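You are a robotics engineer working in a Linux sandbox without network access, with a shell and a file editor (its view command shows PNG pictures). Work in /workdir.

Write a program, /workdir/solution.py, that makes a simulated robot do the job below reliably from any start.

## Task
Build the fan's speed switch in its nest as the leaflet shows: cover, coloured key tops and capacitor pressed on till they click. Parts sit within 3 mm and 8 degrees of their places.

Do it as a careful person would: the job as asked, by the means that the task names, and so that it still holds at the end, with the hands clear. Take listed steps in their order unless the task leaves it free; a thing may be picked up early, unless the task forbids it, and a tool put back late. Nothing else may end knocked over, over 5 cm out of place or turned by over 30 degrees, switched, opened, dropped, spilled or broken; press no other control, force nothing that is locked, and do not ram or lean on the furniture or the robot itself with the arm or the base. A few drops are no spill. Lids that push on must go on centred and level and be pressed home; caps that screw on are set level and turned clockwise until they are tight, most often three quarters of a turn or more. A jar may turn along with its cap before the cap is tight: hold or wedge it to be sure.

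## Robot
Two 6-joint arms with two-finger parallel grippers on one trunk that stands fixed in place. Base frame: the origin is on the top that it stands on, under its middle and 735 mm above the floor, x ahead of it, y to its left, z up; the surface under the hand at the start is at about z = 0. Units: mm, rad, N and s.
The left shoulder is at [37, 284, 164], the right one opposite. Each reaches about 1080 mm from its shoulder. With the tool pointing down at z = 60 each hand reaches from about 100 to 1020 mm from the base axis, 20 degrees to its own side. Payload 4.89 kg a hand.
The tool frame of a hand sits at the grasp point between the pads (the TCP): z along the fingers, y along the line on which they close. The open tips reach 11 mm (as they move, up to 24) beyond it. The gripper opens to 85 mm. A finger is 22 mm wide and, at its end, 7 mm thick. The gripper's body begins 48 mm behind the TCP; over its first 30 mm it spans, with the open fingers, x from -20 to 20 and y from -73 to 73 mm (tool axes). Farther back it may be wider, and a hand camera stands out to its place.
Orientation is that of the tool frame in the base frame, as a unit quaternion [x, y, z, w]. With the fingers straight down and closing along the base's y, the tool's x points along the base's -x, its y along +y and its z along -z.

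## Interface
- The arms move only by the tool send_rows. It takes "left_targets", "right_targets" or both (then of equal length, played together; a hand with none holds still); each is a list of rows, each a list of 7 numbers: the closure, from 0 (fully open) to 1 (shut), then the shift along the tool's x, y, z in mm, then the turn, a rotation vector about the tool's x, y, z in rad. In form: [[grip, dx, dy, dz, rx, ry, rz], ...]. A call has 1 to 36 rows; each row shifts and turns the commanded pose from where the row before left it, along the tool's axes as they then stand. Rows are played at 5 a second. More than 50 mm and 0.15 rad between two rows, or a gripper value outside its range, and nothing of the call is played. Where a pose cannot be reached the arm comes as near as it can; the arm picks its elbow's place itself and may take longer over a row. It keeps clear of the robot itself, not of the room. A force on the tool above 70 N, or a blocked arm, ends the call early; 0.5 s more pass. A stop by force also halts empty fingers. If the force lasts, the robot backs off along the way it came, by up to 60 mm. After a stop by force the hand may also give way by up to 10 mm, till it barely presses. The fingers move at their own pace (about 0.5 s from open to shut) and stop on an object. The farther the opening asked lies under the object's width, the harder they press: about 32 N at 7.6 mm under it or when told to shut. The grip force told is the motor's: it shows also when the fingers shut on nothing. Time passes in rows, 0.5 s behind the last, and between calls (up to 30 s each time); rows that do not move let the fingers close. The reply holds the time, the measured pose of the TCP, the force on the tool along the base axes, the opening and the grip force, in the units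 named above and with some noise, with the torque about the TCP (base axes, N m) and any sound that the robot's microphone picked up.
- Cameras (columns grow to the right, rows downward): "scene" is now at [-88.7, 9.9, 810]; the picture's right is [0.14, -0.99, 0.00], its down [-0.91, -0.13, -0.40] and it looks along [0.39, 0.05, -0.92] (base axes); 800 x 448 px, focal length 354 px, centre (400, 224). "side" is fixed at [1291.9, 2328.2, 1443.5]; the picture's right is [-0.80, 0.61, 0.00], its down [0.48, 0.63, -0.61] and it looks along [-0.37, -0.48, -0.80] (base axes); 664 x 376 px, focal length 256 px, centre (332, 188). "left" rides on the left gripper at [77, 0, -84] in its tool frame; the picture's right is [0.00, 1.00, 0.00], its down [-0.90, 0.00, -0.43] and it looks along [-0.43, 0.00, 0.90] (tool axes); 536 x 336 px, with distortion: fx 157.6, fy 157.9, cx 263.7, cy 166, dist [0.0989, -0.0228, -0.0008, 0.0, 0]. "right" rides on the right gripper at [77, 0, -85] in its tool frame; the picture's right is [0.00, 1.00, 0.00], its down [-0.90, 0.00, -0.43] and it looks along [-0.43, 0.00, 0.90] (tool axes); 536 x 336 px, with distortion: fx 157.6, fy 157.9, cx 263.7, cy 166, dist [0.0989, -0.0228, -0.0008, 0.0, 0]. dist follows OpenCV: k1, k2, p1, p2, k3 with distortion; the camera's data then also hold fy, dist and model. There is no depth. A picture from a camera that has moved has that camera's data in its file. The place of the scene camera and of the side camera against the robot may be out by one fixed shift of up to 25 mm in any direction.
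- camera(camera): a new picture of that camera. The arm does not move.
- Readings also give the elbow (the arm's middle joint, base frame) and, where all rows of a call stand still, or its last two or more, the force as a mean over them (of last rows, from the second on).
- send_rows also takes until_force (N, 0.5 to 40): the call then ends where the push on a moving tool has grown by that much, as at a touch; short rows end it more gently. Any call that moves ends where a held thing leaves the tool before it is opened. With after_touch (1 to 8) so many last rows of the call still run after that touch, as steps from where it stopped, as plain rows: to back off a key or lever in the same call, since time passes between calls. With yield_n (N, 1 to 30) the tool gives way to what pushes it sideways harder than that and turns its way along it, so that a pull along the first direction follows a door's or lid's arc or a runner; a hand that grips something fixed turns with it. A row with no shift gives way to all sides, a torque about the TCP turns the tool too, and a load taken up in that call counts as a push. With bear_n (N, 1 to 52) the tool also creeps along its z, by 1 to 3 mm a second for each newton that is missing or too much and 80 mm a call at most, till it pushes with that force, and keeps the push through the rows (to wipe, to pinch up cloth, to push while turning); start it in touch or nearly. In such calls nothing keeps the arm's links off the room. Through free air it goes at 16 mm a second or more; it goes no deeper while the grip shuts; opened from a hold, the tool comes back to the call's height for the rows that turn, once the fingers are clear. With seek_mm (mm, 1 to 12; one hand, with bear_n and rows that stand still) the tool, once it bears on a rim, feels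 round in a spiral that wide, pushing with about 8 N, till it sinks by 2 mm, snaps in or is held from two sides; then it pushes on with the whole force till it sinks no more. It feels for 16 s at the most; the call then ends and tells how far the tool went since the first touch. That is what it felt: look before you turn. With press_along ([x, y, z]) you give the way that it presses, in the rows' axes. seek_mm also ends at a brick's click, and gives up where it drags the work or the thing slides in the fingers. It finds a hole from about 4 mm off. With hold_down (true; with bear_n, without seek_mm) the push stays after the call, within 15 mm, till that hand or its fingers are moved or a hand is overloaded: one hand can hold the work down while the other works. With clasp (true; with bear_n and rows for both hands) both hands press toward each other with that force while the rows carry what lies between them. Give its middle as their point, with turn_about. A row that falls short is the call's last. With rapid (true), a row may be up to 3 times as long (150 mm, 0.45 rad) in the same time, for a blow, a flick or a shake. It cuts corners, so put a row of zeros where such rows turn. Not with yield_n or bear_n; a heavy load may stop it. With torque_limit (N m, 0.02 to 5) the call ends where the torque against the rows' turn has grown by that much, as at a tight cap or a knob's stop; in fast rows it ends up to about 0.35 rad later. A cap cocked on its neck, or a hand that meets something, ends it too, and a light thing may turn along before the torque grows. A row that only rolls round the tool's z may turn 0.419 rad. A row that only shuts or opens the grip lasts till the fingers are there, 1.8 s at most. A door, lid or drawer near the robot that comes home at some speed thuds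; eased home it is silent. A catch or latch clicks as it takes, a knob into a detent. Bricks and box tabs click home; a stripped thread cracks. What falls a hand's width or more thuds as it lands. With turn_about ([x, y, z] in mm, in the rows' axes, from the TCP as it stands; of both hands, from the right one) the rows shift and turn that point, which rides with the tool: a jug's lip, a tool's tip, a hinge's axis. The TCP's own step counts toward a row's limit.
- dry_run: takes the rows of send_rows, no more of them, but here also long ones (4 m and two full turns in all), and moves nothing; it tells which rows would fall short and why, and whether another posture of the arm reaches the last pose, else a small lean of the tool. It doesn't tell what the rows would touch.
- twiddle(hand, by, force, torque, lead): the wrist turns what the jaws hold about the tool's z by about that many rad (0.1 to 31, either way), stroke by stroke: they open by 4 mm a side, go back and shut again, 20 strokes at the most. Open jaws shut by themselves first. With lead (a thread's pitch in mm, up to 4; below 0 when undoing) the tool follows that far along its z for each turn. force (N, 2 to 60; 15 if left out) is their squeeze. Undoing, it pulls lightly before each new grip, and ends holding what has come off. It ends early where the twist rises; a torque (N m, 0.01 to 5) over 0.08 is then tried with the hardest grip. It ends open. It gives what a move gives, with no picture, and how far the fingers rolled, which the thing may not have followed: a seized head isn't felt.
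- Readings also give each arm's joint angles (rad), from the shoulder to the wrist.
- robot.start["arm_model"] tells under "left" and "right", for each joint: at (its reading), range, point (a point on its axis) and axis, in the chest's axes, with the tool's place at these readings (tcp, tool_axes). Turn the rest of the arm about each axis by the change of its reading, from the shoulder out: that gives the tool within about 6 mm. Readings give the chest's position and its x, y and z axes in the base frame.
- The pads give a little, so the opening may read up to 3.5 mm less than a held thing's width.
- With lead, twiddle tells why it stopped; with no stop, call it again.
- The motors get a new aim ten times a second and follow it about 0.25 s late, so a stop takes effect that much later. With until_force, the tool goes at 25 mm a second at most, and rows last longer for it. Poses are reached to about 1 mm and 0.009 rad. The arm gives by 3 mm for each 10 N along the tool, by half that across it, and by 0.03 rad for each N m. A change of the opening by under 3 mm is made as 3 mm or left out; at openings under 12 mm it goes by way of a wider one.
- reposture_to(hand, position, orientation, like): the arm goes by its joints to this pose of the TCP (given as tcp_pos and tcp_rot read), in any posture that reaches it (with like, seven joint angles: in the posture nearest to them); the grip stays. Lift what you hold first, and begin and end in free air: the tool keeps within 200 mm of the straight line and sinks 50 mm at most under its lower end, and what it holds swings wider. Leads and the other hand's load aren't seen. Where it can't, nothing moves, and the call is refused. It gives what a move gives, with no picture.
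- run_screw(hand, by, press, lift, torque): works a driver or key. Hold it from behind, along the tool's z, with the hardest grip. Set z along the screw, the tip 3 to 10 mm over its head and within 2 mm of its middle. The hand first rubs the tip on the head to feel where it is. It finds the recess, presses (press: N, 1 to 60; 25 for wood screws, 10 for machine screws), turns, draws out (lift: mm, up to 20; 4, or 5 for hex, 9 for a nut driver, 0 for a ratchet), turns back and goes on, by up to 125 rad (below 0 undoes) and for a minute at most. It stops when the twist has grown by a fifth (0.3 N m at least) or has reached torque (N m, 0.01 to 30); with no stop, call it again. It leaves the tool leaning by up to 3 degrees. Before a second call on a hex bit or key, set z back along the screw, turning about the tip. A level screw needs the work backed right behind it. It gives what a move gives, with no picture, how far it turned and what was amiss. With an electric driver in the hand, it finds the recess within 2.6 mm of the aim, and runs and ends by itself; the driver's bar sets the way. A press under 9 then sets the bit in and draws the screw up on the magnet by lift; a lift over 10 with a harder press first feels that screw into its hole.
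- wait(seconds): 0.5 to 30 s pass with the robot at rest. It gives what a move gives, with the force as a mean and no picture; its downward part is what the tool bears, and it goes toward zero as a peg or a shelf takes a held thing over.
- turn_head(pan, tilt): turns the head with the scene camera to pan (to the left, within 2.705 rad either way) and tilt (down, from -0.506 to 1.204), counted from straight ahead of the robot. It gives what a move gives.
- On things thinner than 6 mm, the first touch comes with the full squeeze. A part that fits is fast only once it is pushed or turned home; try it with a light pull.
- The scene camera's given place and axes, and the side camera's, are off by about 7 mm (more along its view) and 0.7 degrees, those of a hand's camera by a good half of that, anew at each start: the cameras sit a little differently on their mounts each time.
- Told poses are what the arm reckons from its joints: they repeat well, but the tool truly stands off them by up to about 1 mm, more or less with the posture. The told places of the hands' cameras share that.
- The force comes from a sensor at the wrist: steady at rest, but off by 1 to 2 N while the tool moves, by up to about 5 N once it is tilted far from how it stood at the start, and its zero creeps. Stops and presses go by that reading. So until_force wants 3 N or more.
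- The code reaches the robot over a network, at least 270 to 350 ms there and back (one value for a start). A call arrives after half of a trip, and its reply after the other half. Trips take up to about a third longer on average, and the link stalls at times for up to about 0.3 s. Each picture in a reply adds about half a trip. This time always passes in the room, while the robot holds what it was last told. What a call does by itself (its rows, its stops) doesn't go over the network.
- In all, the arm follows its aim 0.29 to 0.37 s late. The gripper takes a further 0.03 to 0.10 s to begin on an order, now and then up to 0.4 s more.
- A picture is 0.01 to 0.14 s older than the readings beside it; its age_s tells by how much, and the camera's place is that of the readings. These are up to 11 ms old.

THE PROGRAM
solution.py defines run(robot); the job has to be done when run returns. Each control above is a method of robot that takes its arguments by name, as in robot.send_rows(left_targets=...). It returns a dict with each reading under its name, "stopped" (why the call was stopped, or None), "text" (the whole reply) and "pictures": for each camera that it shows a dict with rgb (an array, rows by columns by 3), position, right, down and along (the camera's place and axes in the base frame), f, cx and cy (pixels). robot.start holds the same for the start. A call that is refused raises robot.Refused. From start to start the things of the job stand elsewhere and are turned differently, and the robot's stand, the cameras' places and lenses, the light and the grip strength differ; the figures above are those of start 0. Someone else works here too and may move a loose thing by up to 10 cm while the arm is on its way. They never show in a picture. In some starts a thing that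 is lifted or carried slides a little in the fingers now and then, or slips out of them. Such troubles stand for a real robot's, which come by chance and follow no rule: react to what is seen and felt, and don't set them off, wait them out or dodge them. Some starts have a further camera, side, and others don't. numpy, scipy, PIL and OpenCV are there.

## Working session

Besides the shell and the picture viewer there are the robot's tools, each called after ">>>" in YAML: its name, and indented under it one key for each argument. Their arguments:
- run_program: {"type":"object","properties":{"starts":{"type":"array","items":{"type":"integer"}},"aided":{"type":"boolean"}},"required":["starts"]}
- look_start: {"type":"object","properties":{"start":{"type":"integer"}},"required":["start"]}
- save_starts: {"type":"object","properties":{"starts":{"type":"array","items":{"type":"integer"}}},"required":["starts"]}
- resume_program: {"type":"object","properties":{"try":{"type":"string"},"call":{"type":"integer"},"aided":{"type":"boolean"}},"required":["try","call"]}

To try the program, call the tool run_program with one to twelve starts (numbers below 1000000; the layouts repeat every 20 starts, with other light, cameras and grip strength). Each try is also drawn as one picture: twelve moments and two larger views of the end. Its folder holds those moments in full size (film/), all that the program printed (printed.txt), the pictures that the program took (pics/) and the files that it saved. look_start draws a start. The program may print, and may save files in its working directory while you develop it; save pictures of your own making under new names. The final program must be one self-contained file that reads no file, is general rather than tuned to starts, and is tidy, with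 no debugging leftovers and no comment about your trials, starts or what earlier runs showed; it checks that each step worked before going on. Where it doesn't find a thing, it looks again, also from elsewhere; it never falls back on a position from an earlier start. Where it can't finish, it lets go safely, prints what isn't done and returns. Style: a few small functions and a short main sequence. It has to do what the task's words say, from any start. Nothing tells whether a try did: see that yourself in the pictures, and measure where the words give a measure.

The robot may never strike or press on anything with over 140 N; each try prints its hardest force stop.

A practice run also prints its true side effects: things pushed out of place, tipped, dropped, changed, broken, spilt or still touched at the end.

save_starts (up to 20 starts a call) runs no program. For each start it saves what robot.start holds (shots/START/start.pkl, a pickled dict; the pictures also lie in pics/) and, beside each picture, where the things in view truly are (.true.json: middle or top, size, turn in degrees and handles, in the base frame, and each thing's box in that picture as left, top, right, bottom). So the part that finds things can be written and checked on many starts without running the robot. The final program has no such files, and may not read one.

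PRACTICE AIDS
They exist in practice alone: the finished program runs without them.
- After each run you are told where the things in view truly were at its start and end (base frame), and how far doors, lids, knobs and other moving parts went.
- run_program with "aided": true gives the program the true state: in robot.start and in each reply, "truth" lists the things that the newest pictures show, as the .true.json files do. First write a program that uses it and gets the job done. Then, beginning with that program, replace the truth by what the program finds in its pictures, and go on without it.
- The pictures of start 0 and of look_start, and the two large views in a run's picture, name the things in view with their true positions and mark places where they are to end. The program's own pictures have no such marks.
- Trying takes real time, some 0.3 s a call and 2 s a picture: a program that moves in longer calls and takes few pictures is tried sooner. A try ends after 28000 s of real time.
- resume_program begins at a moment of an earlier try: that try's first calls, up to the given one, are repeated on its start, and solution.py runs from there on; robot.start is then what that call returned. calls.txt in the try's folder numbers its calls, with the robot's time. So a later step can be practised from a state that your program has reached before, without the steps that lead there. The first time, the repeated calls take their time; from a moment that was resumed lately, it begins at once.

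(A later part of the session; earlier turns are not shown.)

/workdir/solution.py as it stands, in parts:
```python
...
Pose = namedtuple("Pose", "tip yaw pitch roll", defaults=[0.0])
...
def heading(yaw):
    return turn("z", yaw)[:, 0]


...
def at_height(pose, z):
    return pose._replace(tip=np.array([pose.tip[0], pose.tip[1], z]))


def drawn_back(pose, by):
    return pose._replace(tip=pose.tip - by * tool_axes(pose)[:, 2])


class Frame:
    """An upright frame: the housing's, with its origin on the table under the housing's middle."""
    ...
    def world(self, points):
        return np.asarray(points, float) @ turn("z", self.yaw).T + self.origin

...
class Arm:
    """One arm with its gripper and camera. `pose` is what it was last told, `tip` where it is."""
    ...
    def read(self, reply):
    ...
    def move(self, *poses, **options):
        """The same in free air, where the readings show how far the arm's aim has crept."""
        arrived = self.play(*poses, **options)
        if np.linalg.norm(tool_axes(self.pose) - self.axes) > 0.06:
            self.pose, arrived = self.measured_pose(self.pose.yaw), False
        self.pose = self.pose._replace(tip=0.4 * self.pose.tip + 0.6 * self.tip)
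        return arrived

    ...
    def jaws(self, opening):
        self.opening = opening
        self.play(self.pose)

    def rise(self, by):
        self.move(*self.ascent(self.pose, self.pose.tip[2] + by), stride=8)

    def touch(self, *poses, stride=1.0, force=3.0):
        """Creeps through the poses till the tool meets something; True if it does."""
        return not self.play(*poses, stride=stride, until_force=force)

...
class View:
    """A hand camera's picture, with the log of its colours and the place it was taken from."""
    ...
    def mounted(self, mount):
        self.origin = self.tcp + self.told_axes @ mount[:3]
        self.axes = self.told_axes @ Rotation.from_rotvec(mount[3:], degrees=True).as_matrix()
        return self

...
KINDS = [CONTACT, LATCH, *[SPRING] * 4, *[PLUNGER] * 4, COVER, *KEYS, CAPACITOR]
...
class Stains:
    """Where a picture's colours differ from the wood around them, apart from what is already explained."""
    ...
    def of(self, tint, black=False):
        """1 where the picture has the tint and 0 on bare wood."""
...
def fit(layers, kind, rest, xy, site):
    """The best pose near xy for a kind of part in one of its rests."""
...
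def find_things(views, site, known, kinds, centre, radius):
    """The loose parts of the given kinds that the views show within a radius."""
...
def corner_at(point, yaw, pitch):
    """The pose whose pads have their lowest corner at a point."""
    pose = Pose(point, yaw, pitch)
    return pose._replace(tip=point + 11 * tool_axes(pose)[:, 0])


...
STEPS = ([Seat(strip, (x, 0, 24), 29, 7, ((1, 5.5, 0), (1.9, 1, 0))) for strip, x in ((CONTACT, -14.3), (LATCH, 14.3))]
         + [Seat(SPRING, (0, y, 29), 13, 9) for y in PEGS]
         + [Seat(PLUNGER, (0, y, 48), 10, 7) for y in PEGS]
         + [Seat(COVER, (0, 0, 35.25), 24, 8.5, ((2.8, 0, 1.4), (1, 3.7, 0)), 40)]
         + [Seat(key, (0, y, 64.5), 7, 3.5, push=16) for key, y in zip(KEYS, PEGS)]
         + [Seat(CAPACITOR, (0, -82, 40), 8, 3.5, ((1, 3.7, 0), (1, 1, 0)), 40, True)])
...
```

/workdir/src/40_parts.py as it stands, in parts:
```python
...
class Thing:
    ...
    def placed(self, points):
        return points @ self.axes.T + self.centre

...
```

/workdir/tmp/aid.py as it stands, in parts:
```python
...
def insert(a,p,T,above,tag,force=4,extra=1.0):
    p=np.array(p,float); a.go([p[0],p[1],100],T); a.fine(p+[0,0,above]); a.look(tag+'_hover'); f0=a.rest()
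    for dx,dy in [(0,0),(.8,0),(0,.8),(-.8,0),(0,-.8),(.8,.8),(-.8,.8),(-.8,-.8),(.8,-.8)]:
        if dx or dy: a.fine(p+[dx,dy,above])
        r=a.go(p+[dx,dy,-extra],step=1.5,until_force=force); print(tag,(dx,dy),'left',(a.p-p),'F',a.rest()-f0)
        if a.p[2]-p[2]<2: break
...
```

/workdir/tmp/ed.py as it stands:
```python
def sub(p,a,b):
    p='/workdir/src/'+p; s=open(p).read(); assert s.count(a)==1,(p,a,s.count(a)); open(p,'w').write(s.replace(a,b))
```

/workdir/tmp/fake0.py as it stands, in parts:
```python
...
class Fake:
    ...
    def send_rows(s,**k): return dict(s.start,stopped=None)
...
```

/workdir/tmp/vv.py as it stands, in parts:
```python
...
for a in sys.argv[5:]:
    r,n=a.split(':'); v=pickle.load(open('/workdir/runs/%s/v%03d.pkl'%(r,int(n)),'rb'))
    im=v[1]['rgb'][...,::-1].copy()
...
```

>>> resume_program:
  try: "034_start413"
  call: 166
  aided: true

```text
start 413: the program crashed; ended at 276 s after 3 calls; force stops 0; side effects: ks latch is still touched; picture: runs/039_start413/film.png
truly, at the start (base frame, mm): latch bar middle [430.0, 240.0, 19.0], turned -90.0 degrees; contact strip middle [375.0, 240.0, 19.0], turned -90.0 degrees; key plunger middle [232.0, -116.0, 29.0], turned 30.0 degrees; key plunger middle [252.0, -192.0, 29.0], turned -45.0 degrees; red key top middle [464.0, 39.0, 19.0], turned 173.0 degrees; white key top middle [458.0, 116.0, 19.0], turned 103.0 degrees; yellow key top middle [509.0, -196.0, 19.0], turned 67.0 degrees; green key top middle [474.0, -265.0, 19.0], turned 57.0 degrees; switch cover middle [410.0, -260.0, 25.0], turned -93.0 degrees; run capacitor middle [448.0, 361.0, 20.0], turned 180.0 degrees; speed switch leaflet middle [632.0, 50.0, 133.0], turned -90.0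 degrees; speed switch board middle [360.0, 50.0, 11.0], turned -90.0 degrees; switch housing middle [360.0, 30.0, 29.0], turned -90.0 degrees
truly, at the end (base frame, mm): latch bar middle [467.0, 50.0, 99.0], turned 0.0 degrees; contact strip middle [346.0, 49.0, 24.0], turned -90.0 degrees; key plunger middle [232.0, -116.0, 29.0], turned 30.0 degrees; key plunger middle [299.0, -300.0, 29.0], turned -38.0 degrees; key spring middle [285.0, -65.0, 24.0], turned 87.0 degrees; key plunger middle [252.0, -192.0, 29.0], turned -45.0 degrees; key plunger middle [222.0, -313.0, 29.0], turned 9.0 degrees; red key top middle [464.0, 39.0, 19.0], turned 173.0 degrees; white key top middle [458.0, 116.0, 19.0], turned 103.0 degrees; yellow key top middle [509.0, -196.0, 19.0], turned 67.0 degrees; green key top middle [474.0, -265.0, 19.0], turned 57.0 degrees; switch cover middle [410.0, -260.0, 25.0], turned -93.0 degrees; run capacitor middle [448.0, 361.0, 20.0], turned -178.0 degrees; switch housing middle [360.0, 30.0, 29.0], turned -90.0 degrees; speed switch board middle [360.0, 50.0, 11.0], turned -90.0 degrees; speed switch leaflet middle [632.0, 50.0, 133.0], turned -90.0 degrees
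Traceback (most recent call last):
  File "solution.py", line 1154, in run
    show('start')
    ~~~~^^^^^^^^^
  File "solution.py", line 1150, in show
    print(tag, r['t'], left.gap, left.tip, np.round(r['left_joint angles'], 2), [((t['centre'] - left.tip) @ left.axes, t['yaw'], t['tilt']) for t in r.get('truth', []) if 'latch' in t['name']])
               ~^^^^^
KeyError: 't'
```

View /workdir/tmp/o.png

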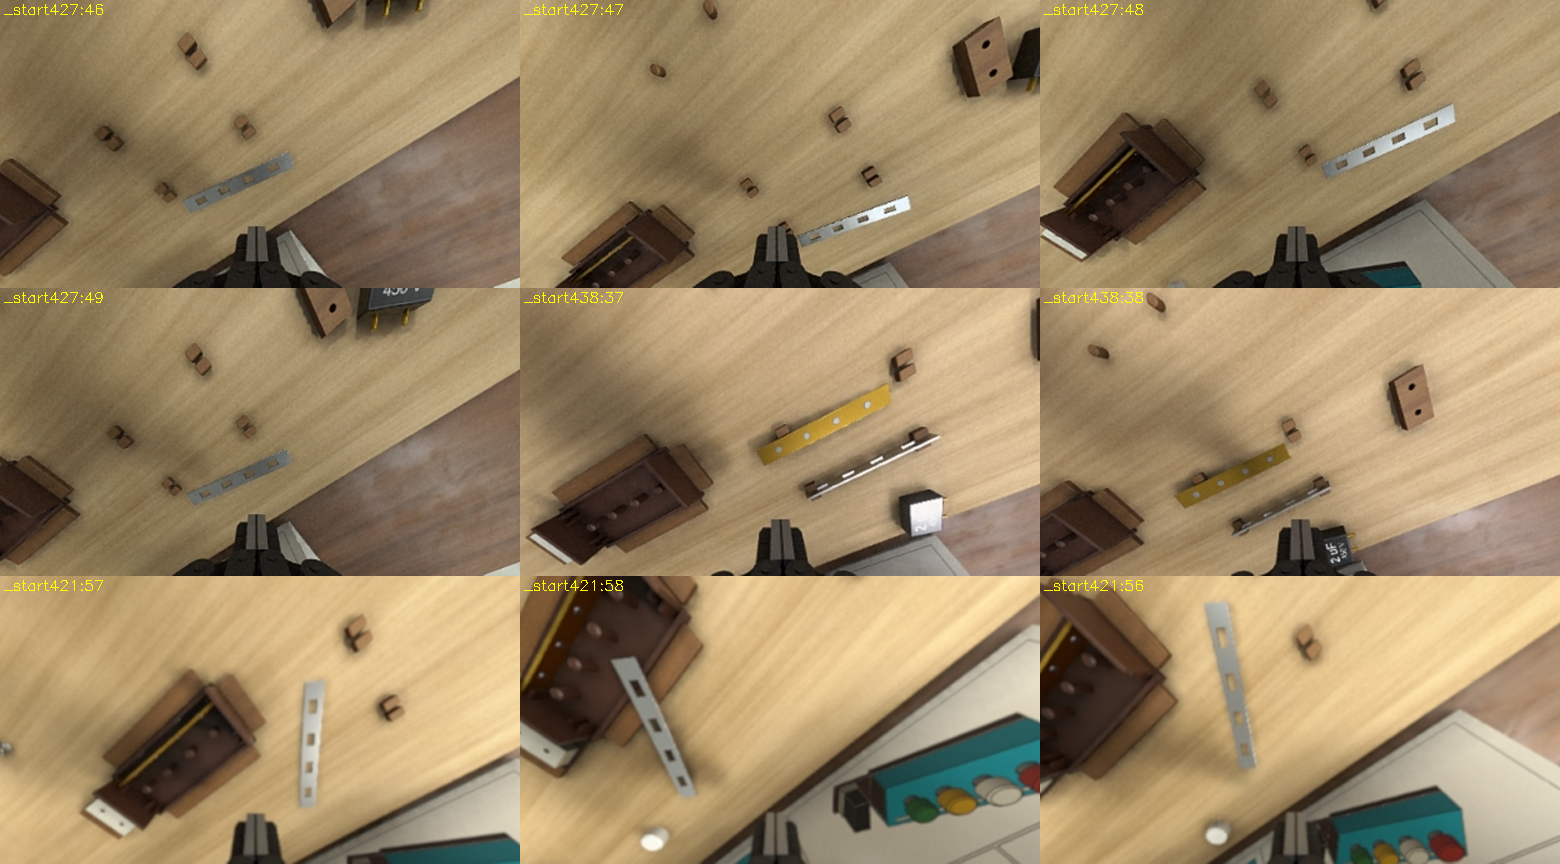

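```bash
cd /workdir; sed -i "s/print(tag, r\['t'\], left.gap, left.tip, np.round(r\['left_joint angles'\], 2), /print(tag, left.gap, left.tip, /" solution.py; python3 -c "import solution"; cat tmp/cal3.py | head -20; cat tmp/replay.py | head -50
```

```text
import sys, pickle, re, glob, numpy as np, time
sys.path.insert(0,'/workdir')
import solution as S
from solution import *
def load(run, n):
    arm, pic, tcp, tip, mount, site, pose, truth = pickle.load(open(f'{run}/v{n:03d}.pkl','rb'))
    return arm, View(pic,tcp,tip).mounted(mount), mount, site
def get(run):
    groups={}; fin={}
    for n in range(1,36):
        try: l=load(run,n)
        except FileNotFoundError: break
        if l[3] is None: groups.setdefault(l[0],[]).append(l[1])
        else: fin.setdefault(l[0],(l[2],l[3]))
    return {a:([v.mounted(fin[a][0]) for v in groups[a][-11:]], fin[a][0], Frame(*fin[a][1])) for a in groups if a in fin}
if __name__=='__main__':
  for run,a in (('runs/030_start203','right'),('runs/030_start212','left'),('runs/021_start110','left'),('runs/022_start108','left')):
    views,mount,site=get(run)[a]
    yaws=np.arange(-3,3.01,.25); out=[]; ims=[]
    for view in views:
import sys,re,pickle,glob,os; sys.path.insert(0,'/workdir')
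import numpy as np
import solution as S
from multiprocessing import Pool
def load(d,n):
    name,pic,tcp,tip,mount,site,pose,truth=pickle.load(open('%s/v%03d.pkl'%(d,n),'rb'))[:8]
    return S.View(pic,tcp,tip).mounted(mount),site and S.Frame(*site),truth,name
def groups(d):
    G=[];cur=[];done=0;ready=0
    for l in open(d+'/log.txt'):
        x=l.split('] ',1)[1]
        if ' site ' in x: cur=[];ready+=1
        elif x.startswith('    view'): cur.append(int(x.split()[1]))
        elif x.startswith('  in hand'): cur=[]
        elif x.startswith('  seated'): done+=1
        elif cur and ready==2 and (x.startswith('    seed') or x.startswith('survey')):
            G.append((d,cur[-10:] if len(cur)>6 else cur[-2:],done)); cur=[]
    return G
def one(g):
    d,ns,done=g
    L=[load(d,n) for n in ns]; views=[l[0] for l in L]; site=L[-1][1]
    T=[]
    for l in L:
        for t in l[2] or []:
            if any(k in t['name'] for k in('board','leaflet','housing')): continue
            if not any(u['name']==t['name'] and np.linalg.norm(np.subtract(u['centre'],t['centre']))<3 for u in T): T.append(t)
    built=list(S.HOUSING); wanted=list(S.KINDS)
    for seat in S.STEPS[:min(done,15)]:
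        built+=[p+seat.centre for p in seat.kind.pieces]; wanted.remove(seat.kind)
    if len(ns)>2: centre,rad=site.origin,900
    else:
        centre=np.mean([v.origin for v in views],0); 
        base=np.array([60,420*(1 if L[0][3]=='left' else -1),0]); u=(centre-base)*[1,1,0]; centre=centre+25*u/np.linalg.norm(u); rad=75
    F=S.find_things(views,site,built,wanted,centre,rad+25)
    F=[f for f in F if np.linalg.norm((f.centre-centre)[:2])<rad]
    T=[t for t in T if not (abs(site.local(t['centre'])[0])<25 and -95<site.local(t['centre'])[1]<60)]
    out=[];stat=[]
    for t in T:
        c=[f for f in F if f.kind.name in t['name'] and np.linalg.norm((f.centre-t['centre'])[:2])<12]
        if c:
            f=c[0];F.remove(f);e=(f.centre-t['centre'])[:2]
            stat.append((f.kind.name[:6],len(ns)>2,f.likeness,np.linalg.norm(e)))
            if (t['tilt']>20)==f.upright and f.kind is not S.CAPACITOR: out.append('REST %s %s tilt %s'%(f.kind.name,f.rest,t['tilt']))
        elif np.linalg.norm((t['centre']-centre)[:2])<rad-35: out.append('MISS %s %s tilt %s'%(t['name'],np.round(t['centre']),t['tilt']))
    for f in F: out.append('FALSE %s %s %s %.2f'%(f.kind.name,f.rest,site.local(f.centre).round(),f.likeness))
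    return g,out,stat
if __name__=='__main__':
    G=[g for d in sys.argv[1:] for g in groups(d)]
    if os.environ.get('M'): G=[g for g in G if eval(os.environ['M'])]
    R=Pool(os.cpu_count()).map(one,G,1)
```

>>> resume_program:
  try: "034_start413"
  call: 166
  aided: true

```text
start 413: the program ran to its end; ended at 291 s after 11 calls; force stops 0; side effects: none; picture: runs/040_start413/film.png
truly, at the start (base frame, mm): latch bar middle [430.0, 240.0, 19.0], turned -90.0 degrees; contact strip middle [375.0, 240.0, 19.0], turned -90.0 degrees; key plunger middle [232.0, -116.0, 29.0], turned 30.0 degrees; key plunger middle [252.0, -192.0, 29.0], turned -45.0 degrees; red key top middle [464.0, 39.0, 19.0], turned 173.0 degrees; white key top middle [458.0, 116.0, 19.0], turned 103.0 degrees; yellow key top middle [509.0, -196.0, 19.0], turned 67.0 degrees; green key top middle [474.0, -265.0, 19.0], turned 57.0 degrees; switch cover middle [410.0, -260.0, 25.0], turned -93.0 degrees; run capacitor middle [448.0, 361.0, 20.0], turned 180.0 degrees; speed switch leaflet middle [632.0, 50.0, 133.0], turned -90.0 degrees; speed switch board middle [360.0, 50.0, 11.0], turned -90.0 degrees; switch housing middle [360.0, 30.0, 29.0], turned -90.0 degrees
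truly, at the end (base frame, mm): latch bar middle [424.0, 58.0, 13.0], turned -69.0 degrees; contact strip middle [346.0, 49.0, 24.0], turned -90.0 degrees; key plunger middle [232.0, -116.0, 29.0], turned 30.0 degrees; key plunger middle [299.0, -300.0, 29.0], turned -38.0 degrees; key spring middle [285.0, -65.0, 24.0], turned 87.0 degrees; key plunger middle [252.0, -192.0, 29.0], turned -45.0 degrees; key plunger middle [222.0, -313.0, 29.0], turned 9.0 degrees; red key top middle [464.0, 39.0, 19.0], turned 173.0 degrees; white key top middle [458.0, 116.0, 19.0], turned 103.0 degrees; yellow key top middle [509.0, -196.0, 19.0], turned 67.0 degrees; green key top middle [474.0, -265.0, 19.0], turned 57.0 degrees; switch cover middle [410.0, -260.0, 25.0], turned -93.0 degrees; run capacitor middle [448.0, 361.0, 20.0], turned -178.0 degrees; switch housing middle [360.0, 30.0, 29.0], turned -90.0 degrees; speed switch board middle [360.0, 50.0, 11.0], turned -90.0 degrees; speed switch leaflet middle [632.0, 50.0, 133.0], turned -90.0 degrees
start 14.0 [438.3  52.  101.6] [(array([-27.5,  -0.2,  -8.4]), 0.0, 46)]
out 90 14.0 [413.9 219.9  98. ] [(array([-27.2,  -0.3,  -7.8]), 90.0, 91)]
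back 14.0 [439.2  52.1 101.9] [(array([-26.8,  -0.3,  -7.8]), 0.0, 46)]
out -60 14.0 [290.5 139.3  98.4] [(array([-26.7,   0.7,  -7.2]), -60.0, 91)]
back 0.0 [419.   63.4 101.2] [(array([-32.3,  52.1,  63.8]), -69.0, 90)]
```

```bash
cd /workdir; cat src/[1-7]*.py | grep -v '#DEV$' > solution.py; cat >> solution.py <<'E'


def run(robot):
    np.set_printoptions(suppress=True, precision=1)
    left, right = Arm(robot, 'left'), Arm(robot, 'right')
    left.opening = 0
    def show(tag, c='left'):
        r = robot.camera(camera=c)
        print(tag, left.gap, [((t['centre'] - left.tip) @ left.axes, t['tilt']) for t in r.get('truth', []) if 'latch' in t['name']])
    right.move(drawn_back(right.pose, 120), stride=20)
    right.move(Pose(np.array([400.0, -400.0, 250.0]), 0, 0))
    home = left.pose
    level = home._replace(roll=0)
    for yaw, x, y in ((90, 415, 220), (-60, 290, 140), (-90, 415, 255), (-35, 400, 150), (-73, 428, 254), (-97, 458, 212), (-60, 290, 140)):
        left.move(level)
        left.move(Pose(np.array([x, y, 98.]), yaw, 22, 0))
        if not left.holding: print('lost out', yaw); break
        left.move(level)
        if not left.holding: print('lost back', yaw); break
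        left.move(home)
        show('back %d' % yaw)
        if not left.holding: break
E
python3 -c "import solution"
cat > tmp/det.py <<'E'
import sys,pickle,re; sys.path.insert(0,'/workdir')
import numpy as np, types
src=''.join(open('/workdir/src/'+f).read() for f in sorted(__import__('os').listdir('/workdir/src')) if f[0] in '1234567')
S=types.ModuleType('S'); exec(re.sub(r'(?m)^.*#DEV$','',src),S.__dict__)
np.set_printoptions(suppress=True,precision=2)
def load(d,n):
    name,pic,tcp,tip,mount,site,pose,truth=pickle.load(open('/workdir/runs/%s/v%03d.pkl'%(d,n),'rb'))[:8]
    return S.View(pic,tcp,tip).mounted(mount),site and S.Frame(*site),truth
if __name__=='__main__':
  for a in sys.argv[1:]:
    d,ns,k=a.split(':'); L=[load(d,int(n)) for n in ns.split(',')]; site=L[0][1]
    kind=getattr(S,k); t=[t for l in L for t in l[2] if kind.name in t['name']][0]
    done=1 if kind is S.LATCH else 0
    built=S.HOUSING+[p+s.centre for s in S.STEPS[:done] for p in s.kind.pieces]
    F=S.find_things([l[0] for l in L],site,built,S.KINDS[done:],np.array(t['centre']),100)
    print(a,t['centre'],t['yaw'],t['tilt'],[(f.kind.name,tuple(f.rest),f.centre.round(1),round(f.likeness,2)) for f in F])
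    known=[site.world(p) for p in built+[S.LABEL,S.LEAFLET_FOOT]]
    st=[S.Stains(l[0],known) for l in L]; layers=[(s,s.of(kind.tint)) for s in st]
    for rest in kind.rests:
        f=S.fit(layers,kind,rest,np.array(t['centre'][:2]),site); print('   ',tuple(rest),f.centre,round(f.yaw,1),round(f.likeness,2))
    import cv2
    cv2.imwrite('/workdir/tmp/st_%s.png'%d[-3:],np.hstack([np.clip(128+100*im[:230,60:476],0,255).astype(np.uint8) for _,im in layers]))
E
grep -n "seed" runs/038_start427/log.txt | sed -n '1,200p' | awk -F']' '$1 ~ /\[2(1[0-9]|2[0-9]) /' | cut -c1-220 | head; python3 tmp/det.py 038_start427:48,49:LATCH 038_start427:46,47:LATCH 038_start438:37,38:CONTACT 038_start421:58,59:LATCH
```

```text
125:[211 369s]     seed [459.9 163.6] n 2 [('latch ', 90, 0.84), ('plunge', 102, 0.82), ('latch ', 0, 0.77)] [463.1 149.9  12.2] 168 d 1.78 L 0.00
128:[217 375s]     seed [460.6 155.4] n 2 [('plunge', 102, 0.82), ('white ', 90, 0.81), ('latch ', 90, 0.81)] [462.  159.6  18.2] 262 d 0.85 L 0.06
129:[217 375s]     seed [468.3 191. ] n 2 [('plunge', 102, 0.84), ('white ', 90, 0.83), ('white ', 0, 0.81)] [468.1 181.   18.2] 274 d 0.68 L 0.04
130:[217 375s]     seed [453.4 122.6] n 2 [('plunge', 102, 0.84), ('white ', 90, 0.79), ('plunge', 0, 0.78)] [452.9 116.8  18.2] 260 d 0.84 L -0.04
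131:[217 375s]     seed [452.9 142.5] n 2 [('plunge', 102, 0.8), ('plunge', 0, 0.77), ('white ', 90, 0.77)] [458.6 151.2  18.2] 83 d 0.49 L -0.03
132:[217 375s]     seed [463.8 139.3] n 2 [('plunge', 102, 0.8), ('plunge', 0, 0.77), ('white ', 90, 0.77)] [458.4 151.6  18.2] 85 d 0.48 L -0.03
133:[217 375s]     seed [464.8 140.2] n 2 [('plunge', 102, 0.8), ('plunge', 0, 0.77), ('white ', 90, 0.77)] [458.7 151.8  18.2] 83 d 0.49 L -0.03
134:[217 375s]     seed [453.1 142.6] n 2 [('plunge', 102, 0.8), ('plunge', 0, 0.78), ('white ', 90, 0.77)] [458.5 151.5  18.2] 83 d 0.49 L -0.03
135:[217 375s]     seed [455.8 141.3] n 2 [('plunge', 102, 0.8), ('plunge', 0, 0.78), ('white ', 90, 0.77)] [458.6 151.2  18.2] 83 d 0.49 L -0.03
136:[217 375s]     seed [456.8 101.5] n 2 [('latch ', 0, 0.71), ('latch ', 7, 0.59), ('latch ', 90, 0.58)] [463.6 148.5  18.2] 168 d 0.49 L 0.03
038_start427:48,49:LATCH [462.0, 149.0, 13.0] -102.0 90 [('plunger', (102, 'y', 0), array([462. , 159.6,  18.2]), np.float32(0.82)), ('plunger', (102, 'y', 0), array([468.1, 181. ,  18.2]), np.float32(0.84)), ('plunger', (102, 'y', 0), array([452.9, 116.8,  18.2]), np.float32(0.84))]
    (0, 'y', 0) [461.78 150.24  18.2 ] 168.4 0.75
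    (90, 'y', 0) [462.77 149.74  12.2 ] 168.6 0.81
    (7, 'x', 0) [459.54 149.21  24.55] 166.3 0.72
    (0, 'y', 9) [458.73 150.22  27.2 ] 168.5 0.7
038_start427:46,47:LATCH [462.0, 149.0, 13.0] -102.0 90 [('latch bar', (90, 'y', 0), array([463.1, 149.9,  12.2]), np.float32(0.84))]
    (0, 'y', 0) [456.32 151.37  18.2 ] 168.2 0.77
    (90, 'y', 0) [463.08 149.37  12.2 ] 168.7 0.84
    (7, 'x', 0) [453.59 151.23  24.55] 165.7 0.74
    (0, 'y', 9) [452.11 149.93  27.2 ] 168.7 0.71
038_start438:37,38:CONTACT [383.0, 222.0, 18.0] -94.0 90 [('yellow key top', (90, 'y', 0), array([381.8, 222.6,  21.1]), np.float32(0.85)), ('latch bar', (0, 'y', 0), array([430.7, 239.5,  18.6]), np.float32(0.95))]
    (0, 'y', 0) [378.57 221.29  18.6 ] 176.2 0.77
    (90, 'y', 0) [383.84 220.56  12.6 ] 176.4 0.91
    (7, 'x', 0) [377.53 223.46  24.95] 174.8 0.73
    (0, 'y', 9) [377.   222.95  27.6 ] 176.1 0.72
038_start421:58,59:LATCH [417.0, 29.0, 18.0] -34.0 94 [('plunger', (102, 'y', 0), array([424.3,  24. ,  17.7]), np.float32(0.84)), ('plunger', (102, 'y', 0), array([449.2,   9.8,  17.7]), np.float32(0.89)), ('white key top', (0, 'y', 0), array([466.5, -58.8,  17.2]), np.float32(0.98)), ('plunger', (0, 'y', 0), array([402.7,  37.7,  27.7]), np.float32(0.84))]
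    (0, 'y', 0) [414.97  29.5   17.7 ] 61.7 0.71
    (90, 'y', 0) [415.06  25.79  11.7 ] 57.7 0.76
    (7, 'x', 0) [417.57  33.21  24.05] 55.2 0.73
    (0, 'y', 9) [413.89  36.59  26.7 ] 60.1 0.73
```

>>> resume_program:
  try: "034_start413"
  call: 166
  aided: true

```text
start 413: the program ran to its end; ended at 287 s after 7 calls; force stops 0; side effects: none; picture: runs/041_start413/film.png
truly, at the start (base frame, mm): latch bar middle [430.0, 240.0, 19.0], turned -90.0 degrees; contact strip middle [375.0, 240.0, 19.0], turned -90.0 degrees; key plunger middle [232.0, -116.0, 29.0], turned 30.0 degrees; key plunger middle [252.0, -192.0, 29.0], turned -45.0 degrees; red key top middle [464.0, 39.0, 19.0], turned 173.0 degrees; white key top middle [458.0, 116.0, 19.0], turned 103.0 degrees; yellow key top middle [509.0, -196.0, 19.0], turned 67.0 degrees; green key top middle [474.0, -265.0, 19.0], turned 57.0 degrees; switch cover middle [410.0, -260.0, 25.0], turned -93.0 degrees; run capacitor middle [448.0, 361.0, 20.0], turned 180.0 degrees; speed switch leaflet middle [632.0, 50.0, 133.0], turned -90.0 degrees; speed switch board middle [360.0, 50.0, 11.0], turned -90.0 degrees; switch housing middle [360.0, 30.0, 29.0], turned -90.0 degrees
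truly, at the end (base frame, mm): latch bar middle [470.0, 83.0, 13.0], turned 3.0 degrees; contact strip middle [346.0, 49.0, 24.0], turned -90.0 degrees; key plunger middle [232.0, -116.0, 29.0], turned 30.0 degrees; key plunger middle [299.0, -300.0, 29.0], turned -38.0 degrees; key spring middle [285.0, -65.0, 24.0], turned 87.0 degrees; key plunger middle [252.0, -192.0, 29.0], turned -45.0 degrees; key spring middle [291.0, 224.0, 24.0], turned -142.0 degrees; key plunger middle [222.0, -313.0, 29.0], turned 9.0 degrees; red key top middle [464.0, 39.0, 19.0], turned 173.0 degrees; white key top middle [458.0, 116.0, 19.0], turned 103.0 degrees; yellow key top middle [509.0, -196.0, 19.0], turned 67.0 degrees; green key top middle [474.0, -265.0, 19.0], turned 57.0 degrees; switch cover middle [410.0, -260.0, 25.0], turned -93.0 degrees; run capacitor middle [448.0, 361.0, 20.0], turned -178.0 degrees; switch housing middle [360.0, 30.0, 29.0], turned -90.0 degrees; speed switch board middle [360.0, 50.0, 11.0], turned -90.0 degrees
back 90 0.0 [(array([-59.2,  47.7,  63.9]), 90)]
```

```bash
cd /workdir; cat src/[1-7]*.py | grep -v '#DEV$' > solution.py; cat >> solution.py <<'E'


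def run(robot):
    np.set_printoptions(suppress=True, precision=1)
    left, right = Arm(robot, 'left'), Arm(robot, 'right')
    left.opening = 0
    def show(tag, c='left'):
        r = robot.camera(camera=c)
        print(tag, left.gap, left.tip, [(t['centre'], (t['centre'] - left.tip) @ left.axes, t['yaw'], t['tilt']) for t in r.get('truth', []) if 'latch' in t['name']])
    right.move(drawn_back(right.pose, 120), stride=20)
    right.move(Pose(np.array([400.0, -400.0, 250.0]), 0, 0))
    home = left.pose
    level = home._replace(roll=0)
    spots = ((90, 415, 220), (-60, 290, 140), (-90, 415, 255), (-35, 400, 150), (-73, 428, 254))
    left.move(level)
    for yaw, x, y in spots:
        left.move(Pose(np.array([x, y, 98.]), yaw, 22, 0))
        if not left.holding: print('lost out', yaw); return
        left.move(level)
        if not left.holding: print('lost back', yaw); return
    show('after level moves')
    over = Pose(np.array([430, 268., 98.]), -90, 22, 0)
    left.move(over, at_height(over, 36))
    print(left.touch(at_height(over, 20), stride=1.5))
    show('down')
    left.jaws(26)
    deep = Pose(np.array([430, 264., 14.]), -90, 0, 0)
    left.move(at_height(deep, left.tip[2]))
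    print(left.touch(deep, stride=3))
    left.jaws(0)
    show('regripped')
    left.rise(24); left.move(at_height(deep, 98))
    home = home._replace(pitch=0)
    for yaw, x, y in spots + spots:
        left.move(home)
        if not left.holding: print('lost in', yaw); return
        left.move(Pose(np.array([x, y, 98.]), yaw, 0, 0))
        if not left.holding: print('lost out', yaw); return
    show('end')
E
python3 -c "import solution"
```

```text
(no output)
```

>>> resume_program:
  try: "034_start413"
  call: 166
  aided: true

```text
start 413: the program ran to its end; ended at 292 s after 8 calls; force stops 0; side effects: none; picture: runs/042_start413/film.png
truly, at the start (base frame, mm): latch bar middle [430.0, 240.0, 19.0], turned -90.0 degrees; contact strip middle [375.0, 240.0, 19.0], turned -90.0 degrees; key plunger middle [232.0, -116.0, 29.0], turned 30.0 degrees; key plunger middle [252.0, -192.0, 29.0], turned -45.0 degrees; red key top middle [464.0, 39.0, 19.0], turned 173.0 degrees; white key top middle [458.0, 116.0, 19.0], turned 103.0 degrees; yellow key top middle [509.0, -196.0, 19.0], turned 67.0 degrees; green key top middle [474.0, -265.0, 19.0], turned 57.0 degrees; switch cover middle [410.0, -260.0, 25.0], turned -93.0 degrees; run capacitor middle [448.0, 361.0, 20.0], turned 180.0 degrees; speed switch leaflet middle [632.0, 50.0, 133.0], turned -90.0 degrees; speed switch board middle [360.0, 50.0, 11.0], turned -90.0 degrees; switch housing middle [360.0, 30.0, 29.0], turned -90.0 degrees
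truly, at the end (base frame, mm): latch bar middle [479.0, 158.0, 13.0], turned -50.0 degrees; contact strip middle [346.0, 49.0, 24.0], turned -90.0 degrees; key plunger middle [232.0, -116.0, 29.0], turned 30.0 degrees; key plunger middle [299.0, -300.0, 29.0], turned -38.0 degrees; key spring middle [285.0, -65.0, 24.0], turned 87.0 degrees; key plunger middle [252.0, -192.0, 29.0], turned -45.0 degrees; key plunger middle [222.0, -313.0, 29.0], turned 9.0 degrees; red key top middle [464.0, 39.0, 19.0], turned 173.0 degrees; white key top middle [458.0, 116.0, 19.0], turned 103.0 degrees; yellow key top middle [509.0, -196.0, 19.0], turned 67.0 degrees; green key top middle [474.0, -265.0, 19.0], turned 57.0 degrees; switch cover middle [410.0, -260.0, 25.0], turned -93.0 degrees; run capacitor middle [448.0, 361.0, 20.0], turned -178.0 degrees; speed switch board middle [360.0, 50.0, 11.0], turned -90.0 degrees; switch housing middle [360.0, 30.0, 29.0], turned -90.0 degrees; speed switch leaflet middle [632.0, 50.0, 133.0], turned -90.0 degrees
lost out -90
```

```bash
cd /workdir
cat src/[1-7]*.py | grep -v '#DEV$' > solution.py; cat >> solution.py <<'E'


def run(robot):
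    np.set_printoptions(suppress=True, precision=1)
    left, right = Arm(robot, 'left'), Arm(robot, 'right')
    left.opening = 12
    r = robot.send_rows(left_targets=[[1 - 12 / 85, 0, 0, 0, 0, 0, 0]] * 2)
    print(r['left_finger_gap'], r['left_finger_force'])
    right.move(drawn_back(right.pose, 120), stride=20)
    right.move(Pose(np.array([400.0, -400.0, 250.0]), 0, 0))
    home = left.pose
    spots = ((90, 415, 220), (-60, 290, 140), (-90, 415, 255), (-35, 400, 150), (-73, 428, 254))
    for yaw, x, y in spots * 2:
        for pose in (Pose(np.array([x, y, 98.]), yaw, 22, 0), home):
            ok = left.move(pose)
            print(ok, left.gap, end='; ')
            if left.gap < 13: return
E
python3 -c "import solution"; grep -n "def sketch" -A12 src/40_parts.py; grep -n "def find_things" -A40 src/40_parts.py
```

```text
137:def sketch(view, thing):
138-    """A thing as a view would show it among the stains, and the corner and size of its window."""
139-    facing = (view.origin - thing.centre) @ thing.axes[:, 2] > 0
140-    drawing = [(piece, 1) for piece in thing.pieces()]
141-    marks = [(thing.placed(mark), shade) for mark, shade in thing.kind.marks]
142-    drawing = drawing + marks if facing else marks + drawing
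143-    outline = view.pixel(np.vstack([points for points, _ in drawing]))
144-    corner = np.floor(outline.min(0)).astype(int) - 4
145-    size = np.ceil(outline.max(0)).astype(int) + 5 - corner
146-    return cv2.GaussianBlur(paint(view, drawing, corner, size), (0, 0), 0.8), corner, size
147-
148-
149-def match(layers, thing, reach):
212:def find_things(views, site, known, kinds, centre, radius):
213-    """The loose parts of the given kinds that the views show within a radius."""
214-    known = [site.world(piece) for piece in known + [LABEL, LEAFLET_FOOT]] + ARM_BASES
215-    all_stains = [Stains(view, known) for view in views]
216-    floor = {stains: stains.view.floor(stains.pixels, 18.0) for stains in all_stains}
217-    wanted = {stains: (np.linalg.norm(xy - centre[:2], axis=-1) < radius) & (abs(xy[..., 1]) < 500) & (xy[..., 0] > 70)
218-              & (site.local(np.dstack([xy, xy[..., 0]]))[..., 0] < 168) for stains, xy in floor.items()}
219-    things = []
220-    for tint in sorted({kind.tint for kind in kinds}, key=lambda tint: -np.hypot(*tint)):
221-        for _ in range(12 + 2 * sum(kind.tint == tint for kind in kinds)):
222-            if tint != GREY and any(thing.kind.tint == tint for thing in things):
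223-                break
224-            strength, stains, spot = strongest_stain(all_stains, tint, wanted)
225-            if strength < (0.28 if tint in (GREY, BRASS) else 0.45):
226-                break
227-            labels = cv2.connectedComponents((stains.of(tint) > 0.4 * strength).astype(np.uint8))[1]
228-            blob = (labels == labels[spot]) & (labels > 0) | (np.hypot(*np.moveaxis(stains.pixels - spot[::-1], -1, 0)) < 3)
229-            xy = np.median(floor[stains][blob], axis=0)
230-            showing = [other for other in all_stains if other.view.shows(np.array([*xy, 18.0]))] or [stains]
231-            fits = []
232-            for kind in {kind.name: kind for kind in kinds if kind.tint == tint}.values():
233-                layers = [(other, other.of(tint, kind is CAPACITOR)) for other in showing]
234-                fits += [fit(layers, kind, rest, xy, site) for rest in kind.rests]
235-            thing = max(fits, key=lambda thing: thing.likeness)
236-            if thing.likeness > 0.72 and all(clearance([thing.centre], map(solid, other.pieces())) > 3 for other in things):
237-                things.append(thing)
238-                for other in all_stains:
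239-                    other.explain(thing.pieces())
240-            log("    seed", xy, "n", len(layers), [(t.kind.name[:6], t.rest.tilt + t.rest.perch, round(float(t.likeness), 2)) for t in sorted(fits, key=lambda t: -t.likeness)[:3]], thing.centre, round(thing.yaw), "d %.2f L %.2f" % (thing.depth, thing.light), level=2)  #DEV
241-            if stains.open[spot]:
242-                wanted[stains] &= ~blob
243-    return things
244-
245-
```

>>> resume_program:
  try: "034_start413"
  call: 166

```text
start 413: the program ran to its end; ended at 282 s after 4 calls; force stops 0; side effects: none; picture: runs/043_start413/film.png
truly, at the start (base frame, mm): latch bar middle [430.0, 240.0, 19.0], turned -90.0 degrees; contact strip middle [375.0, 240.0, 19.0], turned -90.0 degrees; key plunger middle [232.0, -116.0, 29.0], turned 30.0 degrees; key plunger middle [252.0, -192.0, 29.0], turned -45.0 degrees; red key top middle [464.0, 39.0, 19.0], turned 173.0 degrees; white key top middle [458.0, 116.0, 19.0], turned 103.0 degrees; yellow key top middle [509.0, -196.0, 19.0], turned 67.0 degrees; green key top middle [474.0, -265.0, 19.0], turned 57.0 degrees; switch cover middle [410.0, -260.0, 25.0], turned -93.0 degrees; run capacitor middle [448.0, 361.0, 20.0], turned 180.0 degrees; speed switch leaflet middle [632.0, 50.0, 133.0], turned -90.0 degrees; speed switch board middle [360.0, 50.0, 11.0], turned -90.0 degrees; switch housing middle [360.0, 30.0, 29.0], turned -90.0 degrees
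truly, at the end (base frame, mm): latch bar middle [473.0, 126.0, 13.0], turned 39.0 degrees; contact strip middle [346.0, 49.0, 24.0], turned -90.0 degrees; key plunger middle [232.0, -116.0, 29.0], turned 30.0 degrees; key plunger middle [299.0, -300.0, 29.0], turned -38.0 degrees; key spring middle [285.0, -65.0, 24.0], turned 87.0 degrees; key plunger middle [252.0, -192.0, 29.0], turned -45.0 degrees; key plunger middle [222.0, -313.0, 29.0], turned 9.0 degrees; red key top middle [464.0, 39.0, 19.0], turned 173.0 degrees; white key top middle [454.0, 165.0, 19.0], turned 125.0 degrees; yellow key top middle [509.0, -196.0, 19.0], turned 67.0 degrees; green key top middle [474.0, -265.0, 19.0], turned 57.0 degrees; switch cover middle [410.0, -260.0, 25.0], turned -93.0 degrees; run capacitor middle [448.0, 361.0, 20.0], turned -178.0 degrees; speed switch board middle [360.0, 50.0, 11.0], turned -90.0 degrees; switch housing middle [360.0, 30.0, 29.0], turned -90.0 degrees; speed switch leaflet middle [632.0, 50.0, 133.0], turned -90.0 degrees
12.3 0.1
True 12.3;
```

```bash
cd /workdir; for s in 421 423 427 431 433; do grep -B3 "gripped.*pitch 22" runs/038_start$s/log.txt | grep -v "seed\|view\|^--\|Rest(" | sed 's/stopped in row \([0-9]*\) (left hand): the force on the tool changed by as much as was asked/STOP\1/; s/; the commanded.*gap/ gap/' | cut -c1-140 | sed "s/^/$s /"; done; grep -n "def note" -A3 src/99_dev.py | cut -c1-60; grep -n "def take" -A18 src/60_grasp.py
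```

```text
421 [215 344s]   gripped left [428.8 254.5  15.8] yaw -73 pitch 22 gap 13.5 open 28 F [-1.4 -0.6  3.8]
421 [242 381s]   gripped left [400.1 148.2  15.8] yaw -34 pitch 22 gap 14.1 open 28 F [0.8 1.1 2.2]
423 [291 541s]   gripped left [391.4 179.1  16.6] yaw 86 pitch 22 gap 14.0 open 28 F [-0.6  0.4  2.3]
427 [167 287s]   gripped left [271.2 -76.6  16.3] yaw 113 pitch 22 gap 13.6 open 28 F [-0.5  0.8  2.3]
431 [231 402s]   gripped left [458.5 212.4  16. ] yaw -97 pitch 22 gap 14.1 open 22 F [1.8 0.  1.9]
431 [258 437s]   gripped left [422.1  91.4  16. ] yaw -49 pitch 22 gap 14.1 open 28 F [0.1 1.1 3.6]
433 [211 341s]   gripped left [415.1 254.9  16.7] yaw -90 pitch 22 gap 14.0 open 28 F [ 2.3 -0.7  2.7]
433 [238 385s]   gripped left [430.3  69.2  16.7] yaw 125 pitch 22 gap 14.0 open 22 F [-0.2  0.2  0.2]
14:def note(arm, reply):
15-    extra = [l for l in reply['text'].split('\n') if l an
16-    if extra: log('    >>', [e[:170] for e in extra], 'ga
17-def truth(thing):
121:def take(bench, thing, grasp, widths):
122-    """Grips a part and tells how it is held; None, with the jaws clear again, if they find nothing of these widths."""
123-    arm = grasp.arm
124-    if reach_down(bench, grasp):
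125-        for _ in range(2 if thing.flat else 0):
126-            arm.touch(at_height(grasp.pose, grasp.pose.tip[2] - 4))
127-        arm.jaws(0)
128-        log("  gripped", arm.name, grasp.pose.tip, "yaw %.0f pitch %.0f" % grasp.pose[1:3], "gap", arm.gap, "open %.0f" % grasp.opening, "F", arm.force)  #DEV
129-        if arm.holding and min(widths) - 2.5 < arm.gap < max(widths) + 2.5:
130-            bench.things.remove(thing)
131-            return grasp._replace(pose=grasp.pose._replace(tip=arm.tip))
132-        bench.misses.append(thing.centre)
133-    log("  not taken", arm.tip - grasp.pose.tip, arm.gap)  #DEV
134-    arm.jaws(max(grasp.opening, arm.gap + 5))
135-    arm.rise(32)
136-    return None
137-
138-
139-def centre_across(bench, thing, grasp):
```

```bash
cd /workdir; python3 - <<'E'
import sys; sys.path.insert(0,'tmp')
from ed import sub
sub('40_parts.py', '''    marks = [(thing.placed(mark), shade) for mark, shade in thing.kind.marks]
''', '''    marks = [(thing.placed(mark), shade) for mark, shade in thing.kind.marks if not thing.flat]
''')
E
cat > tmp/flat.py <<'E'
# all logged pairs of close views in which a strip lies flat: how the fits compare
import sys,glob,pickle; sys.path.insert(0,'/workdir/tmp')
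from det import *
from multiprocessing import Pool
def cases():
    out=[]
    for d in sorted(glob.glob('/workdir/runs/03[08]_*')+glob.glob('/workdir/runs/029_*')):
        d=d.split('/')[-1]; seen={}
        n=34
        while True:
            try: a,b=load(d,n),load(d,n+1)
            except FileNotFoundError: break
            n+=1
            if a[1] is None or b[1] is None or np.linalg.norm(a[1].origin-b[1].origin)>1e-6: continue
            if not (a[0].origin[2]<222 and b[0].origin[2]<222 and 90<np.linalg.norm(a[0].origin-b[0].origin)<110): continue
            mid=(a[0].origin+b[0].origin)/2
            for t in b[2] or []:
                if t['name'] in('latch bar','contact strip') and 60<t['tilt']<120 and t['centre'][2]<35 and np.linalg.norm((mid-t['centre'])[:2])<70 and any(u['name']==t['name'] and u['centre']==t['centre'] for u in a[2]):
                    k=(t['name'],tuple(t['centre'])); seen[k]=seen.get(k,0)+1
                    if seen[k]<=2: out.append((d,n-1,t))
    return out
def one(c):
    d,n,t=c; L=[load(d,n),load(d,n+1)]; site=L[0][1]
    done=int(t['name']=='latch bar')
    built=S.HOUSING+[p+s.centre for s in S.STEPS[:done] for p in s.kind.pieces]
    F=S.find_things([l[0] for l in L],site,built,S.KINDS[done:],np.array(t['centre']),100)
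    F=[f for f in F if np.linalg.norm((f.centre-t['centre'])[:2])<55]
    kind=S.KINDS[done]
    st=[S.Stains(l[0],[site.world(p) for p in built+[S.LABEL,S.LEAFLET_FOOT]]) for l in L]; layers=[(s,s.of(kind.tint)) for s in st]
    ls=[round(float(S.fit(layers,kind,r,np.array(t['centre'][:2]),site).likeness),2) for r in kind.rests]
    ok=any(f.kind is kind and f.flat and np.linalg.norm((f.centre-t['centre'])[:2])<6 for f in F)
    return '%s %s:%d %s z%d %s %s'%('ok ' if ok else 'BAD',d[:3]+'_'+d[-3:],n,t['name'][:3],t['centre'][2],ls,' '.join('%s%d:%.2f'%(f.kind.name[:3],f.rest.tilt+f.rest.perch,f.likeness) for f in F))
if __name__=='__main__':
    import os
    if not os.path.exists('/workdir/tmp/flat.pkl'): pickle.dump(cases(),open('/workdir/tmp/flat.pkl','wb'))
    C=pickle.load(open('/workdir/tmp/flat.pkl','rb'))
    R=Pool(os.cpu_count()).map(one,C,1)
    print(len(R),sum(r[:2]=='ok' for r in R))
    print('\n'.join(r for r in R if len(sys.argv)>1 or r[:3]=='BAD'))
E
nproc; time OMP_NUM_THREADS=1 timeout 500 python3 tmp/flat.py all
```

```text
2
39 35
ok  029_103:44 lat z13 [0.73, 0.92, 0.7, 0.68] lat90:0.92
ok  029_103:45 lat z13 [0.68, 0.93, 0.68, 0.71] lat90:0.93
ok  029_103:50 lat z13 [0.71, 0.92, 0.72, 0.7] lat90:0.92
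ok  029_103:54 lat z13 [0.67, 0.93, 0.69, 0.71] lat90:0.93
ok  029_103:56 lat z13 [0.72, 0.92, 0.7, 0.65] lat90:0.92
ok  029_103:60 lat z13 [0.72, 0.93, 0.68, 0.64] lat90:0.92
ok  029_103:62 lat z13 [0.73, 0.93, 0.7, 0.64] lat90:0.93
ok  029_103:66 lat z13 [0.71, 0.92, 0.68, 0.66] lat90:0.92
ok  029_103:68 lat z13 [0.73, 0.93, 0.69, 0.65] lat90:0.93
ok  029_113:52 lat z13 [0.72, 0.93, 0.7, 0.69] lat90:0.93
ok  029_113:54 lat z13 [0.71, 0.93, 0.72, 0.7] lat90:0.93
BAD 029_117:35 con z20 [0.77, 0.84, 0.7, 0.61] yel90:0.85
BAD 029_117:37 con z20 [0.8, 0.86, 0.73, 0.71] yel90:0.85
ok  029_117:41 con z13 [0.7, 0.92, 0.7, 0.72] yel0:0.79 con90:0.90
ok  030_206:44 lat z20 [0.82, 0.84, 0.72, 0.75] lat0:0.84 lat90:0.84
ok  030_206:46 lat z20 [0.89, 0.82, 0.73, 0.75] lat0:0.89 lat90:0.83
ok  030_206:62 lat z13 [0.73, 0.93, 0.7, 0.68] lat90:0.93
ok  030_206:64 lat z13 [0.76, 0.92, 0.7, 0.61] lat90:0.92
ok  038_421:48 lat z13 [0.68, 0.92, 0.6, 0.56] lat90:0.92
ok  038_421:50 lat z13 [0.73, 0.93, 0.7, 0.67] lat90:0.93
ok  038_421:52 lat z13 [0.74, 0.93, 0.71, 0.64] lat90:0.93
ok  038_421:56 lat z13 [0.7, 0.92, 0.71, 0.7] lat90:0.92
ok  038_423:46 lat z13 [0.72, 0.93, 0.68, 0.65] lat90:0.93
ok  038_423:68 lat z13 [0.71, 0.93, 0.69, 0.69] lat90:0.93
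ok  038_427:37 con z13 [0.74, 0.92, 0.68, 0.66] yel90:0.80 con90:0.90 lat0:0.87
ok  038_427:39 con z13 [0.74, 0.92, 0.72, 0.72] yel0:0.79 con90:0.90 lat0:0.99
ok  038_427:41 con z13 [0.71, 0.93, 0.72, 0.73] yel0:0.80 con90:0.90
ok  038_427:48 lat z13 [0.75, 0.94, 0.72, 0.7] lat90:0.93
ok  038_427:72 lat z13 [0.73, 0.93, 0.7, 0.69] lat90:0.93
ok  038_431:44 lat z13 [0.75, 0.93, 0.73, 0.71] lat90:0.93
ok  038_431:46 lat z13 [0.75, 0.93, 0.72, 0.7] lat90:0.93
ok  038_431:60 lat z13 [0.76, 0.93, 0.73, 0.64] lat90:0.93
ok  038_431:64 lat z13 [0.76, 0.92, 0.72, 0.62] lat90:0.92
ok  038_433:46 lat z13 [0.74, 0.93, 0.71, 0.7] lat90:0.93
ok  038_433:47 lat z13 [0.75, 0.92, 0.69, 0.63] lat90:0.92
ok  038_433:52 lat z13 [0.77, 0.92, 0.68, 0.58] lat90:0.92 whi0:0.99
ok  038_433:56 lat z13 [0.76, 0.92, 0.7, 0.59] lat90:0.92 whi0:0.97
BAD 038_438:37 con z18 [0.77, 0.91, 0.73, 0.72] yel90:0.85 lat0:0.95
BAD 038_438:49 con z18 [0.8, 0.87, 0.7, 0.66] yel90:0.80 lat0:0.98
real	1m19.312s
user	2m26.239s
sys	0m1.968s
```

```bash
cd /workdir; cat src/[1-7]*.py | grep -v '#DEV$' > solution.py; cat >> solution.py <<'E'


def run(robot):
    np.set_printoptions(suppress=True, precision=1)
    left, right = Arm(robot, 'left'), Arm(robot, 'right')
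    left.opening = 0
    right.move(drawn_back(right.pose, 120), Pose(np.array([400.0, -400.0, 250.0]), 0, 0))
    over = Pose(np.array([255., 145., 98.]), -90, 22, 0)
    left.move(left.pose._replace(roll=0), over, at_height(over, 24))
    def put():
        left.touch(at_height(left.pose, 12), stride=2)
        left.jaws(28)
    put()
    for pitch, back, press in ((22, 17, 1), (10, 17, 1), (22, 3, 1), (22, 17, 0), (10, 17, 1), (22, 3, 1), (22, 17, 1), (10, 17, 1), (22, 17, 0)):
        left.opening = 28
        left.move(at_height(left.pose, 60))
        T = [t for t in robot.camera(camera='left')['truth'] if 'latch' in t['name']]
        if not T or T[0]['centre'][2] > 14: print('gone', T); return
        c, yaw = np.array(T[0]['centre']), T[0]['yaw']
        yaw = yaw if yaw < 0 else yaw - 180
        pose = corner_at(c - back * heading(yaw), yaw, pitch)
        left.move(at_height(pose, 60), at_height(pose, pose.tip[2] + 5))
        for _ in range(2):
            left.touch(at_height(pose, pose.tip[2] - 4))
        z0 = left.tip[2] - 11 * np.sin(np.radians(pitch))
        if not press:
            left.move(at_height(left.pose, left.tip[2] + 3)); left.move(at_height(left.pose, z0 + 11 * np.sin(np.radians(pitch)) + 0.5))
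        left.jaws(0)
        z1, f, gap = left.tip[2] - 11 * np.sin(np.radians(pitch)), left.force[2], left.gap
        left.rise(12)
        mid = Pose(np.array([255., 120 + back + 10, 30.]), -90, pitch)
        a, b = (mid._replace(tip=mid.tip + [0, s * 20, s * 4], yaw=-90 + s * 12, roll=s * 10) for s in (1, -1))
        n = 0
        while n < 6 and left.holding:
            left.move(a, b, a, b, a, mid); n += 1
        print('pitch', pitch, 'back', back, 'press', press, 'corner z %.1f %.1f' % (z0, z1), 'F', f, 'gap', gap, 'calls', n, 'held', left.holding)
        if left.holding: put()
E
python3 -c "import solution"
```

```text
(no output)
```

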